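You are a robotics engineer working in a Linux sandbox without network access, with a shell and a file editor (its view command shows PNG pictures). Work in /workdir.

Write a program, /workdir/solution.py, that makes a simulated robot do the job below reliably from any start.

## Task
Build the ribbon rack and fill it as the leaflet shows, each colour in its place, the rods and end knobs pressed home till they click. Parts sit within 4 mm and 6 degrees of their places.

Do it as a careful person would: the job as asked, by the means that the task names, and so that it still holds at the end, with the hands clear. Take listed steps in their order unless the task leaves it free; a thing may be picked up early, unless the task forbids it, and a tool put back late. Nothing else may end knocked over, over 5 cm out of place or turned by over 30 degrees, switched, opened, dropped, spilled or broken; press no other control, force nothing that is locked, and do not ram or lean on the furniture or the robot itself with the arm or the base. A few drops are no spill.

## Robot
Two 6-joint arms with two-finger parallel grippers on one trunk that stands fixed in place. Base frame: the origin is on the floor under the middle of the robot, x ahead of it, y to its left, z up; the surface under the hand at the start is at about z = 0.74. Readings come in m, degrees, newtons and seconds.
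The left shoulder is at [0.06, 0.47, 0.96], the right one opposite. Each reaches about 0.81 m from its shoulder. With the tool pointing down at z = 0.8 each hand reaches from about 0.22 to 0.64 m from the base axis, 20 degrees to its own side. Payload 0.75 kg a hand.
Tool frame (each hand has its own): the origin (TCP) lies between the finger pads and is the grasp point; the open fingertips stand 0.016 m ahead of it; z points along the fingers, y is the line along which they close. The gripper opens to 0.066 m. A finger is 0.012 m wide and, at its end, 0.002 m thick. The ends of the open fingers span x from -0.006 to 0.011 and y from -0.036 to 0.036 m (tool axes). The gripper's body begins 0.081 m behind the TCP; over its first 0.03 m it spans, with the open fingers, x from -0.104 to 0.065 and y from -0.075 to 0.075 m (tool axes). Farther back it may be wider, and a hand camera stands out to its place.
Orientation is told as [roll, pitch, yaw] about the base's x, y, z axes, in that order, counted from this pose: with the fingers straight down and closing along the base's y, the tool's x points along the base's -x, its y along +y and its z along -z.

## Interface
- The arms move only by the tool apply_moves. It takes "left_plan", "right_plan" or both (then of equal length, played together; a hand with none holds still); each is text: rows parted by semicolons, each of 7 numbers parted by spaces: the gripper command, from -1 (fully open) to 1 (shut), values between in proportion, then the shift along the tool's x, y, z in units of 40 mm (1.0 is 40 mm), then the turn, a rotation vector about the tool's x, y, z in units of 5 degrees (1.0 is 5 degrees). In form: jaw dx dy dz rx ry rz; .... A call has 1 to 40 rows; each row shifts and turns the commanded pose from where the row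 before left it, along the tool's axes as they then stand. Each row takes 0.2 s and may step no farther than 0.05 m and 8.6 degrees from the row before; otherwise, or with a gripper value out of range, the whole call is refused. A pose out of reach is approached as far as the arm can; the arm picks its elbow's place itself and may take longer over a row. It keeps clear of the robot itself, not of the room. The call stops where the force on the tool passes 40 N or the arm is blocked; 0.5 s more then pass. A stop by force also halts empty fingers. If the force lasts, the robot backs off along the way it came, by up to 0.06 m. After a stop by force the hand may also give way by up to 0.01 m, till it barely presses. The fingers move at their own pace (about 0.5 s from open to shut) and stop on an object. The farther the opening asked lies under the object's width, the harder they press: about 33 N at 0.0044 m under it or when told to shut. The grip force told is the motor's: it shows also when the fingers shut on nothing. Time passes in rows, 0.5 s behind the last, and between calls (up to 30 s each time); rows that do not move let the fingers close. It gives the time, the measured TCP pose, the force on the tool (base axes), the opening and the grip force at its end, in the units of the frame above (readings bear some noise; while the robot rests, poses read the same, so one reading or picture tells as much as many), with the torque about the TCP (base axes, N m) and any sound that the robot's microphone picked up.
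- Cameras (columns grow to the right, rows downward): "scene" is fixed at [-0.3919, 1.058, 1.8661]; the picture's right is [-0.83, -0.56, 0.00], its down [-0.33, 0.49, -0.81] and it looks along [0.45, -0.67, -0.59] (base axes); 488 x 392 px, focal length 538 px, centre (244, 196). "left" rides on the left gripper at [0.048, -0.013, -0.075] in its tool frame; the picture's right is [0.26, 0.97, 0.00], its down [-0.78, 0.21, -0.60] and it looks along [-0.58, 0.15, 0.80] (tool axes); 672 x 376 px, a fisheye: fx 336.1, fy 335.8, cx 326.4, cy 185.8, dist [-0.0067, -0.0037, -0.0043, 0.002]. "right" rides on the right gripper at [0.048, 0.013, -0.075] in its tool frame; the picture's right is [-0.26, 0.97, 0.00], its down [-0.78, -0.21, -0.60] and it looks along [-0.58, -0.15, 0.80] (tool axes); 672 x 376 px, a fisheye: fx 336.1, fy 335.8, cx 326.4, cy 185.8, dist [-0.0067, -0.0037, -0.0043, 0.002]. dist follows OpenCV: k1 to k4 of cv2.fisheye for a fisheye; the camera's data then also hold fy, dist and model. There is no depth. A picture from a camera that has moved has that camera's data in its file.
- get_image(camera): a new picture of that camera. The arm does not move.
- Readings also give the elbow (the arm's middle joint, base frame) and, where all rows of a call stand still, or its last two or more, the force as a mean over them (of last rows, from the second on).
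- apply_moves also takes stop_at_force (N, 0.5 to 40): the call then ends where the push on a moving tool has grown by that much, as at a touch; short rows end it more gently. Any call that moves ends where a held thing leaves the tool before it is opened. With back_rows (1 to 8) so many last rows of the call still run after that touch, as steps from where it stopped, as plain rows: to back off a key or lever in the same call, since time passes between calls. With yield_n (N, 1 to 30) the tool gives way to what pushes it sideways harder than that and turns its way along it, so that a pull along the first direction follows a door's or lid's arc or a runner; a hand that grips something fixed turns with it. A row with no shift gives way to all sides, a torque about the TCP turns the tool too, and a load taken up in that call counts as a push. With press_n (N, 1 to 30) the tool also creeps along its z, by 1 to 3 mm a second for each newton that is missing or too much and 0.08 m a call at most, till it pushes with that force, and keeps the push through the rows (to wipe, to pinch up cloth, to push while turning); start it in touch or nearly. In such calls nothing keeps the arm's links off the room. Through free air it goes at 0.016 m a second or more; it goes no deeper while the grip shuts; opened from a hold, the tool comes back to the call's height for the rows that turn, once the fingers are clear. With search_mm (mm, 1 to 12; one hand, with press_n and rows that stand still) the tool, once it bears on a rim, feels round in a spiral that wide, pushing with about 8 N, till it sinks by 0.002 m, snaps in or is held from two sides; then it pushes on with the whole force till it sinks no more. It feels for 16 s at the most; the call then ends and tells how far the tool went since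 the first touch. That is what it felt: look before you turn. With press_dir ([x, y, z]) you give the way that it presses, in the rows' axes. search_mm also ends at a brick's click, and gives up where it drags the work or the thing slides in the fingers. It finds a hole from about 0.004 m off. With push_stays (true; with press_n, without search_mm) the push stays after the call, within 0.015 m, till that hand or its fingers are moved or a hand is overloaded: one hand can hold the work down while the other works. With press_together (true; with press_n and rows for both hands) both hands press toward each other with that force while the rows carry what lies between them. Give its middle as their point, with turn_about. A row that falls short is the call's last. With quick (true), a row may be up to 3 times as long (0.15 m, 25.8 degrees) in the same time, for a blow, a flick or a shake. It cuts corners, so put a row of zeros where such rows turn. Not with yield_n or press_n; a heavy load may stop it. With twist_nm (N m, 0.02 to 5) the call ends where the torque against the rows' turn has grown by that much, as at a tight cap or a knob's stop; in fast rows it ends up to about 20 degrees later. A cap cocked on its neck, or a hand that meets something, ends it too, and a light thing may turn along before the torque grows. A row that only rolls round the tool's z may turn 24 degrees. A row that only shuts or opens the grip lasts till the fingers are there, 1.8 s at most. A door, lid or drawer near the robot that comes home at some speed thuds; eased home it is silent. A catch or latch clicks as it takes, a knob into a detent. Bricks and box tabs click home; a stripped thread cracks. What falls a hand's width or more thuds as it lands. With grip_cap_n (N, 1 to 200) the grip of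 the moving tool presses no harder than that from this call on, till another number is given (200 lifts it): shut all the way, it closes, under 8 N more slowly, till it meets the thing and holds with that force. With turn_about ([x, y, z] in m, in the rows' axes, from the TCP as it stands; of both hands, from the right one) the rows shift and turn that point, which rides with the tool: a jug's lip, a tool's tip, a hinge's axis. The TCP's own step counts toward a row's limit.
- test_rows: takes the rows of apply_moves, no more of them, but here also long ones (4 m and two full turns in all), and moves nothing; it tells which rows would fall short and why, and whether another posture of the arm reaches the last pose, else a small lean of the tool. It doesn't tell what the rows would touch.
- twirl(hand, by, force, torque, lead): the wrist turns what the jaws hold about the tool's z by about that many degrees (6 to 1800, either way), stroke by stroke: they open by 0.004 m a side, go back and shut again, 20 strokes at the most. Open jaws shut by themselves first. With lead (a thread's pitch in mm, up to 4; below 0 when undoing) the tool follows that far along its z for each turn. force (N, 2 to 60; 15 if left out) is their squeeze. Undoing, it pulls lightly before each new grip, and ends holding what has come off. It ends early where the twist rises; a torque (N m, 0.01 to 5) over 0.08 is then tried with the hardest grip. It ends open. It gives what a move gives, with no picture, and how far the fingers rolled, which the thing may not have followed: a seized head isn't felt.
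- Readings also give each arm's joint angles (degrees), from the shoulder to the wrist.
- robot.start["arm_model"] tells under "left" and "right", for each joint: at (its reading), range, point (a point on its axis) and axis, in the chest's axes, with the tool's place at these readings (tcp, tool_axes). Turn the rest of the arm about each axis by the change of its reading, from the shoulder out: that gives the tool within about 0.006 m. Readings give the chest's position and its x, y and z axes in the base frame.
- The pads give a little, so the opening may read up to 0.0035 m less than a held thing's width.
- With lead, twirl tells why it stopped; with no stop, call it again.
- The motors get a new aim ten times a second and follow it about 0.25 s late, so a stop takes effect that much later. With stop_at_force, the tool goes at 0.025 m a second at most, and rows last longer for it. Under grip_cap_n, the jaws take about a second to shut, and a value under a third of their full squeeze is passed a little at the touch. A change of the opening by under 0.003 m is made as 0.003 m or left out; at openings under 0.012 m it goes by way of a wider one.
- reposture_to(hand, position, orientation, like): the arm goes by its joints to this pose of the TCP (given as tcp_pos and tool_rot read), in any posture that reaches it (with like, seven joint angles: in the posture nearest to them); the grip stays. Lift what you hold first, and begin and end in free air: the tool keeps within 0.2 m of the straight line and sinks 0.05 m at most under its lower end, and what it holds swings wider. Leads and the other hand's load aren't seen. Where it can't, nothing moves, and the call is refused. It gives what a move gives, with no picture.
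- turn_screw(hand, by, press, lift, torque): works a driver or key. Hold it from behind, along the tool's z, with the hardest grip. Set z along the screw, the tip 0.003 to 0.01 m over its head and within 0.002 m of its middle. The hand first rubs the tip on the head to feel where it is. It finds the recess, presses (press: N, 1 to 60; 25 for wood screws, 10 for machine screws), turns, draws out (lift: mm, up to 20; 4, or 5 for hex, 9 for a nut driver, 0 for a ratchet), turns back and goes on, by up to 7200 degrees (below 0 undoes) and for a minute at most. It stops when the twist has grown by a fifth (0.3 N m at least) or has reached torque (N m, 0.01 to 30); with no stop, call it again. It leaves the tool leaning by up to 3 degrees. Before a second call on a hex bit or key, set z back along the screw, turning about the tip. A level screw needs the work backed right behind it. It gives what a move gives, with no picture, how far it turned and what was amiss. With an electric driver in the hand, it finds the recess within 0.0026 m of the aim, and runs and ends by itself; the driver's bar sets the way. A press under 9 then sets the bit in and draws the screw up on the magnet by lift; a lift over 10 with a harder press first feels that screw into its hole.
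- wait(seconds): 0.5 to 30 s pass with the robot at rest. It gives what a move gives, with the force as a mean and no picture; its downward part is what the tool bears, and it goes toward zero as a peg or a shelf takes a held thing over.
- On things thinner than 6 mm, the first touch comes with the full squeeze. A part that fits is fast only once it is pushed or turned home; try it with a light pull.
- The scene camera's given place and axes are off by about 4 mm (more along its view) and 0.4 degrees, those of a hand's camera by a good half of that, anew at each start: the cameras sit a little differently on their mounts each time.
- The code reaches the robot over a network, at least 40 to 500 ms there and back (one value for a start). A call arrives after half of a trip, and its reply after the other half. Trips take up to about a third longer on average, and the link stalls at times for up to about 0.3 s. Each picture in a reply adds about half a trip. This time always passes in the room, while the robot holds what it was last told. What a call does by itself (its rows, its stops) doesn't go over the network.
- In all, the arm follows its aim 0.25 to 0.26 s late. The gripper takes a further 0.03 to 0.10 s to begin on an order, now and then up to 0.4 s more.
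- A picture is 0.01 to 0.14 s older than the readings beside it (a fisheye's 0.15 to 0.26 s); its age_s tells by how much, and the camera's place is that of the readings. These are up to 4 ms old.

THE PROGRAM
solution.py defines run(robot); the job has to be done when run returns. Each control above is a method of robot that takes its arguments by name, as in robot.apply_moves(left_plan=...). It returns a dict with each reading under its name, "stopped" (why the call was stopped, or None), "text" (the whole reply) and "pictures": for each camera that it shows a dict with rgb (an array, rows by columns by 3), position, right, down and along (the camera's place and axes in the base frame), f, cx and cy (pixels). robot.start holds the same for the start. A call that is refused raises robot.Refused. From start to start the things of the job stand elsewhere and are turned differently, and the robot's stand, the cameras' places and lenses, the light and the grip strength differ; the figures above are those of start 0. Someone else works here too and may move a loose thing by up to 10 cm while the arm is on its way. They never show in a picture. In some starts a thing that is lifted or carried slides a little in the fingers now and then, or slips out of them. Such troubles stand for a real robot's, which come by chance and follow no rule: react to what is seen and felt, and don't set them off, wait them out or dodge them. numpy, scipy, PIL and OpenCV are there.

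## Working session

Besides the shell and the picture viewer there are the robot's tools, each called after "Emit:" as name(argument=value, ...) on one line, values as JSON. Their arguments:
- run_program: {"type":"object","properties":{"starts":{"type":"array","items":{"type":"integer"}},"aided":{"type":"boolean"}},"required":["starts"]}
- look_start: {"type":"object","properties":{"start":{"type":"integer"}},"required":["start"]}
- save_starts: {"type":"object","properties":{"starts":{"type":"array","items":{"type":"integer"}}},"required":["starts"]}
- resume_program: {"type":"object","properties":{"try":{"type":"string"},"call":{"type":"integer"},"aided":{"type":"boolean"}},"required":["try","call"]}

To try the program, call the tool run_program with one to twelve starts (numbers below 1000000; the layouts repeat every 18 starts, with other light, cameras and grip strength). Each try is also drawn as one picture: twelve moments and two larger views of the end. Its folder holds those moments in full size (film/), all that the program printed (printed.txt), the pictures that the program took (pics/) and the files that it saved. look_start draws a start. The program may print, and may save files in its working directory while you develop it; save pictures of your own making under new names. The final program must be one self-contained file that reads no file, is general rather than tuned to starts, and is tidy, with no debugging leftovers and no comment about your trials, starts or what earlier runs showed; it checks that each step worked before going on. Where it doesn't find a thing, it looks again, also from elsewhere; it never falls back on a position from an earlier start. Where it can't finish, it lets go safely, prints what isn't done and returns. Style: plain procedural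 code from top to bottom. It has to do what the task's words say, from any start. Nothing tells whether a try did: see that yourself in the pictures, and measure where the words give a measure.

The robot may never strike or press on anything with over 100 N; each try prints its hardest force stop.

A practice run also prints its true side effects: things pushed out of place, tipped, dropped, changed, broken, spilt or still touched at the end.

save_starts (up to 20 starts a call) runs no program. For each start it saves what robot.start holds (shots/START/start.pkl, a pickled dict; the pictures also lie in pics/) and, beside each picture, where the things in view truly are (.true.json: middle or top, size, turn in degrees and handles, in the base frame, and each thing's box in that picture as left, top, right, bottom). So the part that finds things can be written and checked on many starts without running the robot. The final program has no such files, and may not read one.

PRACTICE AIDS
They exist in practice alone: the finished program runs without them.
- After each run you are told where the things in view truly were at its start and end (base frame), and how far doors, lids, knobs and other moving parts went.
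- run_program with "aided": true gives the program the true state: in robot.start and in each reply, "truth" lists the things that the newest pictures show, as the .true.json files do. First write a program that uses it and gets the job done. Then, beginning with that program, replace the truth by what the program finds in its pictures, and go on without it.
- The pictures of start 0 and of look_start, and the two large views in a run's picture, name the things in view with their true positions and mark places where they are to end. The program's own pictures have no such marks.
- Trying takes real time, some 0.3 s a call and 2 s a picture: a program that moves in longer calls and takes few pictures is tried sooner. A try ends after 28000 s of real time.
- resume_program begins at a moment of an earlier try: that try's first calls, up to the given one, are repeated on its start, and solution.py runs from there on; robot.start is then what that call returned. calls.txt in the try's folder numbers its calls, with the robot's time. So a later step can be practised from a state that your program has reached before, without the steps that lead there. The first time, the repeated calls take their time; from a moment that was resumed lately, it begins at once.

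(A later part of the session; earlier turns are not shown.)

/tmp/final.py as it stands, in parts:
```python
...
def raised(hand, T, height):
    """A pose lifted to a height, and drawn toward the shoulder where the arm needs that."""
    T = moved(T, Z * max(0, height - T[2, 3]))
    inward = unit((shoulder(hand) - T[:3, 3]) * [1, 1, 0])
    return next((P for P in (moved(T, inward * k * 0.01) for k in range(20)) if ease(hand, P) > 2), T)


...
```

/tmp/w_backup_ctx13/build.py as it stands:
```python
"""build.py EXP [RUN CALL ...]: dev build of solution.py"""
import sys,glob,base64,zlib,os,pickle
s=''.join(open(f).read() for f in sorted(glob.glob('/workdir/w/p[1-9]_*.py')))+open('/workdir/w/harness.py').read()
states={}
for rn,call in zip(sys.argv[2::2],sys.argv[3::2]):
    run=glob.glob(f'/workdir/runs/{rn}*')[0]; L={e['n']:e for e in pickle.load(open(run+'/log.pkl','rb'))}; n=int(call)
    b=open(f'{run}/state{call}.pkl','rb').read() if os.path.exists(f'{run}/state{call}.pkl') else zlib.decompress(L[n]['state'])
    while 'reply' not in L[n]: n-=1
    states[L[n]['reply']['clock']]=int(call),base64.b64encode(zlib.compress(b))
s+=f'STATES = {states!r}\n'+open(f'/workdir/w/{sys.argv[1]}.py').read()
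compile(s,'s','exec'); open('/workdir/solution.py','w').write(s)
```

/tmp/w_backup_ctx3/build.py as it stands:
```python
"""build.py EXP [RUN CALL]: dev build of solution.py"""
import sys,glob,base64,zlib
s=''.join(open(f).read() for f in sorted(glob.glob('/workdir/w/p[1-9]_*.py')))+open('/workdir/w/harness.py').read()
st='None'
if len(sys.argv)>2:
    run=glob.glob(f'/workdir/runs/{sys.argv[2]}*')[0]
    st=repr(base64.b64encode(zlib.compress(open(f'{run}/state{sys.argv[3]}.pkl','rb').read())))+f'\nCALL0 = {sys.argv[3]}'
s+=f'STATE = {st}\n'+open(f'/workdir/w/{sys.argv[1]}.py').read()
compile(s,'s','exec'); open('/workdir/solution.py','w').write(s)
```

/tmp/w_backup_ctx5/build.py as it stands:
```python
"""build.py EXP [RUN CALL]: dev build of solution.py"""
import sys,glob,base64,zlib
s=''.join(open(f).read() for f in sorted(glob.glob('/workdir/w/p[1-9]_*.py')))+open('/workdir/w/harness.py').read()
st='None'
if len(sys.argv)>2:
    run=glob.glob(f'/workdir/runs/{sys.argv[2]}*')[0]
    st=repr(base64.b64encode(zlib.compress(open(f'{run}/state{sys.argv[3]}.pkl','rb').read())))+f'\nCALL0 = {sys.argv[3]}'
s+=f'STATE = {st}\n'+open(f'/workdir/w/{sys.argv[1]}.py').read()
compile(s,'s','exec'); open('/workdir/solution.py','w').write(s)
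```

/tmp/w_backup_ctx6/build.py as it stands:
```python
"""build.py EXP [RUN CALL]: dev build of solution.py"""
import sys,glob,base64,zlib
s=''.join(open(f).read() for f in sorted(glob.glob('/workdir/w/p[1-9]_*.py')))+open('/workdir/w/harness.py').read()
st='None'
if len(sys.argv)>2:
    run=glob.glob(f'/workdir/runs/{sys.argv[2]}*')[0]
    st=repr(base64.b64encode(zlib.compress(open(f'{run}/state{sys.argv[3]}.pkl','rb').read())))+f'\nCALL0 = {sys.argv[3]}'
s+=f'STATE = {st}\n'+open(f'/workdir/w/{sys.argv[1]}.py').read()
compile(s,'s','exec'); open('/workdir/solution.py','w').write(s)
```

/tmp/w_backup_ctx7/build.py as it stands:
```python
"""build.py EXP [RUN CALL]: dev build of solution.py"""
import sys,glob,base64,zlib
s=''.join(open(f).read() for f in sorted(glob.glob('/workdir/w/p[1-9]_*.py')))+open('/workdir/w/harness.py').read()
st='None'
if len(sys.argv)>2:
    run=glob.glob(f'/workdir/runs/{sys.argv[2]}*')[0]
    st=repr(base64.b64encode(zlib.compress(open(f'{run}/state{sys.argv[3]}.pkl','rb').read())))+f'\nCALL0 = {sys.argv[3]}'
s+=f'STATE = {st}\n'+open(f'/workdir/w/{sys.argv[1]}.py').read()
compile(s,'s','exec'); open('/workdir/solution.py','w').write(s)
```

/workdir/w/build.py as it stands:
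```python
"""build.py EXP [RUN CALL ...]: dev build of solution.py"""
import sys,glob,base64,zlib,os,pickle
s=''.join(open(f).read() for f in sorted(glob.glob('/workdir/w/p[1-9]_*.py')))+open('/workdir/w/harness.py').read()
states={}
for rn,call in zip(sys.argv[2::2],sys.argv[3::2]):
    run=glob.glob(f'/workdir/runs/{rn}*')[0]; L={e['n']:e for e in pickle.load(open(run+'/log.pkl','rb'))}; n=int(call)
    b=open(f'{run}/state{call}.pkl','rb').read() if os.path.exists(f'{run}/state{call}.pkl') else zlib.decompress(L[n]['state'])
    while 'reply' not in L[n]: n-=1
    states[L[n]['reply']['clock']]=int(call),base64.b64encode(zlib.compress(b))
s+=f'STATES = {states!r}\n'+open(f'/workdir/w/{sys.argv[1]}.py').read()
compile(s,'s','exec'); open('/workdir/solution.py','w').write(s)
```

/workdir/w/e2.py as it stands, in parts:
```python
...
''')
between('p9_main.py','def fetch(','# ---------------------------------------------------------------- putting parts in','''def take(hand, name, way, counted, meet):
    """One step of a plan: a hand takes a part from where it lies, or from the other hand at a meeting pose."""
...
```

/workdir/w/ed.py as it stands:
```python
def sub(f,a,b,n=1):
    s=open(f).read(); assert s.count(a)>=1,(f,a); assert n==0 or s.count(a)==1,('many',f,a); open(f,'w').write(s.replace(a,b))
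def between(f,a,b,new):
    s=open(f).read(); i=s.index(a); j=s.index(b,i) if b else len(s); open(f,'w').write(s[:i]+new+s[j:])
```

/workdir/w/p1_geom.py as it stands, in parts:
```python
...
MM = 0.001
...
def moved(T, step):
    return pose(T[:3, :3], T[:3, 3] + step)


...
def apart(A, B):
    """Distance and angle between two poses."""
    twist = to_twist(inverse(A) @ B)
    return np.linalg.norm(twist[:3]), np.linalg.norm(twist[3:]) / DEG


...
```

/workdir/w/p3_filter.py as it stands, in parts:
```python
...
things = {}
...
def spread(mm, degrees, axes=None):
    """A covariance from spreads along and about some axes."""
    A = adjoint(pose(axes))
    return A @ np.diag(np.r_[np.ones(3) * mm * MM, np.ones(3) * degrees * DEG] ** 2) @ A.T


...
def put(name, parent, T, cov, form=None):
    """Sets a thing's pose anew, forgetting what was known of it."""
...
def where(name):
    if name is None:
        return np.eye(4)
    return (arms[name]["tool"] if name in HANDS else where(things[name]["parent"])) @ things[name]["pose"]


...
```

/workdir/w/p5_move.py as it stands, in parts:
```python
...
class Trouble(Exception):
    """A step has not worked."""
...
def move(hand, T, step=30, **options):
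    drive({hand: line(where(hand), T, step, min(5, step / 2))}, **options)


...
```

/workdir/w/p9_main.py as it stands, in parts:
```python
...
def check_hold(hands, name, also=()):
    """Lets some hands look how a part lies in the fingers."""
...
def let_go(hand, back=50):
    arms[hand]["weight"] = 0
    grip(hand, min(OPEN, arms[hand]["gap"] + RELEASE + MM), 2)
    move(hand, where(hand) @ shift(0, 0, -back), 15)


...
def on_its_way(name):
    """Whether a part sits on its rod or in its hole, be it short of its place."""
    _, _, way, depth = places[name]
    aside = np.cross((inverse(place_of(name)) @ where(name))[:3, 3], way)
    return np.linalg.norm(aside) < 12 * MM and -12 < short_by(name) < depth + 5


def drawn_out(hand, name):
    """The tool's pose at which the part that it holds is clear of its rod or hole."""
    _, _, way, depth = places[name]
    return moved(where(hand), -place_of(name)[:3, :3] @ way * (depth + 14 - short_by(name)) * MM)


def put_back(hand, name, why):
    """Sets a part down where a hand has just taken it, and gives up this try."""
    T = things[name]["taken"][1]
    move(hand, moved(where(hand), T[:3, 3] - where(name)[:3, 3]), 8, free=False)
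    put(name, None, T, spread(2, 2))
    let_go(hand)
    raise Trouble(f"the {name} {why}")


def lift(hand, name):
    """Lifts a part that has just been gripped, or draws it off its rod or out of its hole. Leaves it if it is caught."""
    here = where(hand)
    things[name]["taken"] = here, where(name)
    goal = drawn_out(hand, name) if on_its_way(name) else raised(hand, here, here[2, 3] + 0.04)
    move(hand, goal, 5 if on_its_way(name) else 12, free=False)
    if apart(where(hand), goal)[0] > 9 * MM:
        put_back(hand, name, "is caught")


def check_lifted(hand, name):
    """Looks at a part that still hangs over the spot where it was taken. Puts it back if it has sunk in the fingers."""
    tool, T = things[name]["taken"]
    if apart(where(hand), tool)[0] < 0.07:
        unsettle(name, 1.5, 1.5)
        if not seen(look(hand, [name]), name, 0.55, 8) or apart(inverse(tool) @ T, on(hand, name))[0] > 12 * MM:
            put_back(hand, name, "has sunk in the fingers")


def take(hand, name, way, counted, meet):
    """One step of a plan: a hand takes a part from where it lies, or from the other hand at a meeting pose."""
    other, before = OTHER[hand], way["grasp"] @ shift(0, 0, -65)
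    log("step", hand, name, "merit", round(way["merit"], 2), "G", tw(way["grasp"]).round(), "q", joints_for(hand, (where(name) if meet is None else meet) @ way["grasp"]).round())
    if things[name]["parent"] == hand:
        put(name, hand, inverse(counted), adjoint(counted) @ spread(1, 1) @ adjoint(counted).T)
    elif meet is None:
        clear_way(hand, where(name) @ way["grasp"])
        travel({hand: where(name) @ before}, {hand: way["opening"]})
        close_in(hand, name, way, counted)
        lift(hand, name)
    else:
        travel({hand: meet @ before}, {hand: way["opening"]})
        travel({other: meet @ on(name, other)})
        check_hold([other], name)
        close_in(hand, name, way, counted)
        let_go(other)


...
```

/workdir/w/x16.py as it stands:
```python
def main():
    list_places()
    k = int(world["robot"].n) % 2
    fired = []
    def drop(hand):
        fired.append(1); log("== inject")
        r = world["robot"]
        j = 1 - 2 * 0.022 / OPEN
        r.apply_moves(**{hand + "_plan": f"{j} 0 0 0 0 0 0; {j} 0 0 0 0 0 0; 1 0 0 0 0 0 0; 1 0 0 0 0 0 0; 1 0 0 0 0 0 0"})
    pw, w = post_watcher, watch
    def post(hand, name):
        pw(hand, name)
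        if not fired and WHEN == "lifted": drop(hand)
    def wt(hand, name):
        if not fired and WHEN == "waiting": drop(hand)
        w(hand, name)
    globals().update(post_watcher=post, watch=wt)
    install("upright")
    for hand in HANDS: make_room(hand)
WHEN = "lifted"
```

View /workdir/runs/048_start339/film.png

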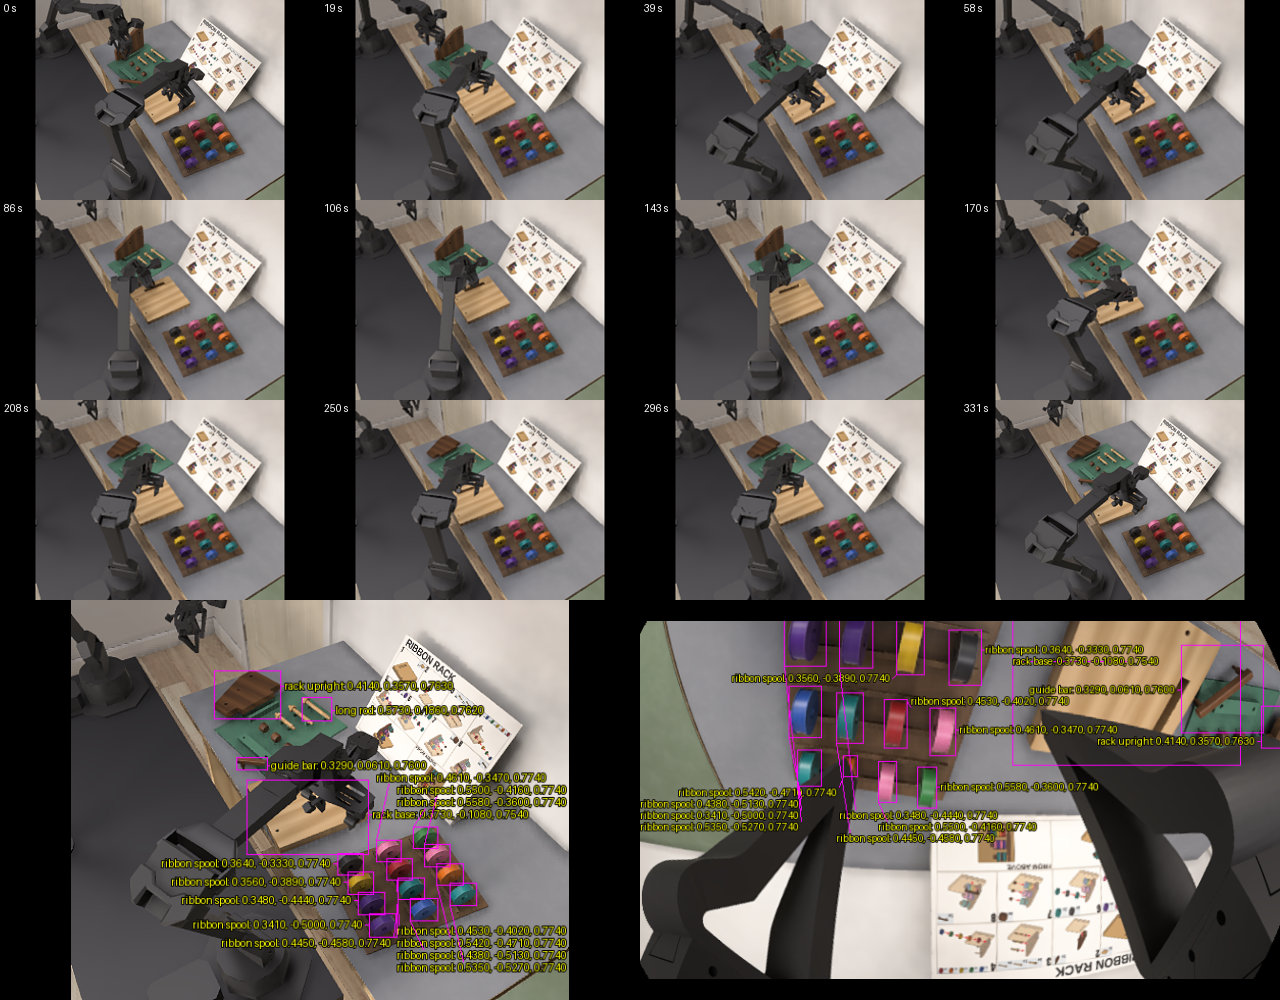

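```bash
cd /workdir/w; cat > /tmp/e.py <<'E'
from ed import *
between('p9_main.py','def put_back(hand','def take(hand','''def put_back(hand, name, why):
    """Sets a part down where a hand has just taken it, and gives up this try."""
    T = things[name]["taken at"]
    move(hand, moved(where(hand), T[:3, 3] - where(name)[:3, 3]), 8, free=False)
    put(name, None, T, spread(2, 2))
    let_go(hand)
    raise Trouble(f"the {name} {why}")


def lift(hand, name):
    """Lifts a part that has just been gripped, or draws it off its rod or out of its hole. Leaves it if it is caught."""
    here, things[name]["taken at"] = where(hand), where(name)
    goal = drawn_out(hand, name) if on_its_way(name) else raised(hand, here, here[2, 3] + 0.04)
    move(hand, goal, 5 if on_its_way(name) else 12, free=False)
    if apart(where(hand), goal)[0] > 9 * MM:
        put_back(hand, name, "is caught")


def check_lifted(hand, name):
    """Looks at a part before it is carried off. One that has sunk in the fingers is lifted again, or put back
    if it is nearly down."""
    check_hold([hand], name)
    rise = apart(where(name), things[name]["taken at"])[0]
    if rise < 13 * MM:
        put_back(hand, name, "has sunk in the fingers")
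    if rise < 30 * MM:
        move(hand, moved(where(hand), Z * (0.04 - rise)), 12, free=False)


''')
E
PYTHONPATH=. python3 /tmp/e.py; python3 build.py x16 041_start336 78 041_start339 63 041_start343 53
```

```text
(no output)
```

Emit:
resume_program(try="041_start339", call=63)

```text
start 339: the program ran to its end; ended at 244 s after 54 calls; force stops 0; side effects: none; picture: runs/049_start339/film.png
truly, at the start (base frame, m): rack base middle [0.428, -0.127, 0.754], turned -89.0 degrees; rack upright middle [0.434, 0.275, 0.828], turned 11.0 degrees; ribbon spool middle [0.453, -0.402, 0.774], turned -8.0 degrees; ribbon spool middle [0.542, -0.471, 0.774], turned -8.0 degrees; ribbon spool middle [0.356, -0.389, 0.774], turned -8.0 degrees; ribbon spool middle [0.558, -0.36, 0.774], turned -8.0 degrees; ribbon spool middle [0.438, -0.513, 0.774], turned -8.0 degrees; ribbon spool middle [0.348, -0.444, 0.774], turned -8.0 degrees; ribbon spool middle [0.55, -0.416, 0.774], turned -8.0 degrees; ribbon spool middle [0.341, -0.5, 0.774], turned -8.0 degrees; ribbon spool middle [0.461, -0.347, 0.774], turned -8.0 degrees; ribbon spool middle [0.535, -0.527, 0.774], turned -8.0 degrees; ribbon spool middle [0.364, -0.333, 0.774], turned -8.0 degrees; ribbon spool middle [0.445, -0.458, 0.774], turned -8.0 degrees; guide bar middle [0.33, 0.059, 0.76], turned 141.0 degrees; long rod middle [0.573, 0.186, 0.762], turned 11.0 degrees
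truly, at the end (base frame, m): rack base middle [0.373, -0.108, 0.754], turned -94.0 degrees; rack upright middle [0.394, -0.035, 0.828], turned -4.0 degrees; ribbon spool middle [0.453, -0.402, 0.774], turned -8.0 degrees; ribbon spool middle [0.542, -0.471, 0.774], turned -8.0 degrees; ribbon spool middle [0.356, -0.389, 0.774], turned -8.0 degrees; ribbon spool middle [0.558, -0.36, 0.774], turned -8.0 degrees; ribbon spool middle [0.438, -0.513, 0.774], turned -8.0 degrees; ribbon spool middle [0.348, -0.444, 0.774], turned -8.0 degrees; ribbon spool middle [0.55, -0.416, 0.774], turned -8.0 degrees; ribbon spool middle [0.341, -0.5, 0.774], turned -8.0 degrees; ribbon spool middle [0.461, -0.347, 0.774], turned -8.0 degrees; ribbon spool middle [0.535, -0.527, 0.774], turned -8.0 degrees; ribbon spool middle [0.364, -0.333, 0.774], turned -8.0 degrees; ribbon spool middle [0.445, -0.458, 0.774], turned -8.0 degrees; guide bar middle [0.329, 0.061, 0.76], turned 142.0 degrees; long rod middle [0.573, 0.186, 0.762], turned 11.0 degrees
upright: the upright has sunk in the fingers
calls 117 real 134
```

Emit:
resume_program(try="041_start343", call=53)

```text
start 343: the program ran to its end; ended at 191 s after 54 calls; force stops 0; side effects: none; picture: runs/050_start343/film.png
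truly, at the start (base frame, m): rack base middle [0.507, -0.037, 0.754], turned -100.0 degrees; rack upright middle [0.481, 0.385, 0.828], turned -4.0 degrees; ribbon spool middle [0.482, -0.292, 0.774], turned -7.0 degrees; ribbon spool middle [0.572, -0.36, 0.774], turned -7.0 degrees; ribbon spool middle [0.384, -0.28, 0.774], turned -7.0 degrees; ribbon spool middle [0.586, -0.249, 0.774], turned -7.0 degrees; ribbon spool middle [0.467, -0.403, 0.774], turned -7.0 degrees; ribbon spool middle [0.377, -0.335, 0.774], turned -7.0 degrees; ribbon spool middle [0.579, -0.305, 0.774], turned -7.0 degrees; ribbon spool middle [0.37, -0.391, 0.774], turned -7.0 degrees; ribbon spool middle [0.489, -0.237, 0.774], turned -7.0 degrees; ribbon spool middle [0.564, -0.416, 0.774], turned -7.0 degrees; ribbon spool middle [0.392, -0.224, 0.774], turned -7.0 degrees; ribbon spool middle [0.474, -0.348, 0.774], turned -7.0 degrees; guide bar middle [0.362, 0.272, 0.768], turned -94.0 degrees; long rod middle [0.593, 0.264, 0.762], turned -4.0 degrees
truly, at the end (base frame, m): rack base middle [0.404, -0.048, 0.754], turned -98.0 degrees; rack upright middle [0.429, 0.024, 0.828], turned -8.0 degrees; ribbon spool middle [0.482, -0.292, 0.774], turned -7.0 degrees; ribbon spool middle [0.572, -0.36, 0.774], turned -7.0 degrees; ribbon spool middle [0.384, -0.28, 0.774], turned -7.0 degrees; ribbon spool middle [0.586, -0.249, 0.774], turned -7.0 degrees; ribbon spool middle [0.467, -0.403, 0.774], turned -7.0 degrees; ribbon spool middle [0.377, -0.335, 0.774], turned -7.0 degrees; ribbon spool middle [0.579, -0.305, 0.774], turned -7.0 degrees; ribbon spool middle [0.37, -0.391, 0.774], turned -7.0 degrees; ribbon spool middle [0.489, -0.237, 0.774], turned -7.0 degrees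; ribbon spool middle [0.564, -0.416, 0.774], turned -7.0 degrees; ribbon spool middle [0.392, -0.224, 0.774], turned -7.0 degrees; ribbon spool middle [0.474, -0.348, 0.774], turned -7.0 degrees; guide bar middle [0.362, 0.272, 0.768], turned -94.0 degrees; long rod middle [0.593, 0.264, 0.762], turned -4.0 degrees
upright: the upright has sunk in the fingers
calls 107 real 120
```

```bash
cd /workdir/w; sed -i 's/        r = world\["robot"\]/        move(hand, moved(where(hand), Y * 0.006), 5); r = world["robot"]/' x16.py; python3 build.py x16 041_start336 78 041_start339 63 041_start343 53
```

```text
(no output)
```

Emit:
resume_program(try="041_start339", call=63)

```text
start 339: the program ran to its end; ended at 199 s after 33 calls; force stops 0; side effects: none; picture: runs/051_start339/film.png
truly, at the start (base frame, m): rack base middle [0.428, -0.127, 0.754], turned -89.0 degrees; rack upright middle [0.434, 0.275, 0.828], turned 11.0 degrees; ribbon spool middle [0.453, -0.402, 0.774], turned -8.0 degrees; ribbon spool middle [0.542, -0.471, 0.774], turned -8.0 degrees; ribbon spool middle [0.356, -0.389, 0.774], turned -8.0 degrees; ribbon spool middle [0.558, -0.36, 0.774], turned -8.0 degrees; ribbon spool middle [0.438, -0.513, 0.774], turned -8.0 degrees; ribbon spool middle [0.348, -0.444, 0.774], turned -8.0 degrees; ribbon spool middle [0.55, -0.416, 0.774], turned -8.0 degrees; ribbon spool middle [0.341, -0.5, 0.774], turned -8.0 degrees; ribbon spool middle [0.461, -0.347, 0.774], turned -8.0 degrees; ribbon spool middle [0.535, -0.527, 0.774], turned -8.0 degrees; ribbon spool middle [0.364, -0.333, 0.774], turned -8.0 degrees; ribbon spool middle [0.445, -0.458, 0.774], turned -8.0 degrees; guide bar middle [0.33, 0.059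, 0.76], turned 141.0 degrees; long rod middle [0.573, 0.186, 0.762], turned 11.0 degrees
truly, at the end (base frame, m): rack base middle [0.373, -0.108, 0.754], turned -94.0 degrees; rack upright middle [0.395, -0.035, 0.828], turned -4.0 degrees; ribbon spool middle [0.453, -0.402, 0.774], turned -8.0 degrees; ribbon spool middle [0.542, -0.471, 0.774], turned -8.0 degrees; ribbon spool middle [0.356, -0.389, 0.774], turned -8.0 degrees; ribbon spool middle [0.558, -0.36, 0.774], turned -8.0 degrees; ribbon spool middle [0.438, -0.513, 0.774], turned -8.0 degrees; ribbon spool middle [0.348, -0.444, 0.774], turned -8.0 degrees; ribbon spool middle [0.55, -0.416, 0.774], turned -8.0 degrees; ribbon spool middle [0.341, -0.5, 0.774], turned -8.0 degrees; ribbon spool middle [0.461, -0.347, 0.774], turned -8.0 degrees; ribbon spool middle [0.535, -0.527, 0.774], turned -8.0 degrees; ribbon spool middle [0.364, -0.333, 0.774], turned -8.0 degrees; ribbon spool middle [0.445, -0.458, 0.774], turned -8.0 degrees; guide bar middle [0.329, 0.061, 0.76], turned 142.0 degrees; long rod middle [0.573, 0.186, 0.762], turned 11.0 degrees
calls 96 real 88
```

```bash
cd /workdir/w; grep -A12 "== inject" ../runs/051_start339/log.txt | cut -c1-150; grep -E "lined|seated|placed" ../runs/051_start339/log.txt
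```

```text
== inject
  #73 l t163 n2 at [449. 286. 896.] err [ 0.2  0.4 -2.4 -0.1  0.1 -0.1] F [4.6, -3.2, -5.9] gap 17.6 g 33.4
  #75 l see mat:54/0.69 up:70/1.00 rod1:82/0.94
  #76 l t169 n2 at [447. 286. 917.] err [ 0.2 -0.3 -1.  -0.1  0.1  0.2] F [0.4, -0.6, -6.8] gap 17.6 g 33.0
  #77 l t172 n9 at [402. -34. 933.] err [-2.7  0.1 -2.  -0.1  0.3  0. ] F [-2.2, 3.8, -2.3] gap 17.6 g 32.5
  #78 r see tray:26/1.00 base:151/0.89 up:127/0.95 s5:8/1.00 s9:13/0.85
  #79 l see mat:30/0.97 tray:21/1.00 base:6/1.00 up:76/0.99 rod1:45/0.86 rod2:44/0.91 rod3:36/0.83 knob1:10/1.00 knob2:17/0.94 knob3:6/1.00 s9:37/0.97
  #80 l t175 n3 at [405. -33. 906.] err [ 0.6  0.2 -2.3  0.2  0.1  0.2] F [-0.3, -1.7, -0.5] gap 17.6 g 32.9
  #81 r see tray:26/1.00 base:103/0.99 up:116/0.99 s5:8/1.00 s9:13/0.92
  #82 l see mat:29/1.00 tray:25/1.00 base:43/1.00 up:76/0.99 rod1:46/0.83 rod2:43/0.84 rod3:37/0.88 knob1:10/0.90 knob2:31/0.94 knob3:20/0.90 s9:40/0.
   lined up upright [-0.7  0.7  0. ] [-0.3  0.3 -3.2  0.3  0.2  0.3] hold [  73.4    0.1   83.2    0.3 -145.2   -0. ]
  #83 l t179 n3 at [405. -33. 895.] err [ 1.1  0.1 -1.2 -0.2 -0.1 -0.1] F [1.4, -2.9, -0.4] gap 17.6 g 32.8
  #84 r see tray:26/1.00 base:100/1.00 up:90/0.97 s5:8/1.00 s9:13/1.00
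   lined up upright [-0.7  0.7  0. ] [-0.3  0.3 -3.2  0.3  0.2  0.3] hold [  73.4    0.1   83.2    0.3 -145.2   -0. ]
   seated upright [ 0.3  0.2  0.4  0.3  0.  -0.2]
   placed upright 111/0.94 [ 0.1  0.2  0.  -0.   0.1 -0.1] base [ 370.8 -105.2  768.     0.    -0.    -5. ]
```

```bash
cd /workdir/w; cp p?_*.py ../bak/ctx15/; python3 build.py full; df -h /workdir | tail -1; du -sh ../runs
```

```text
/dev/vda        252G  8.7G   73G  11% /
7.0G	../runs
```

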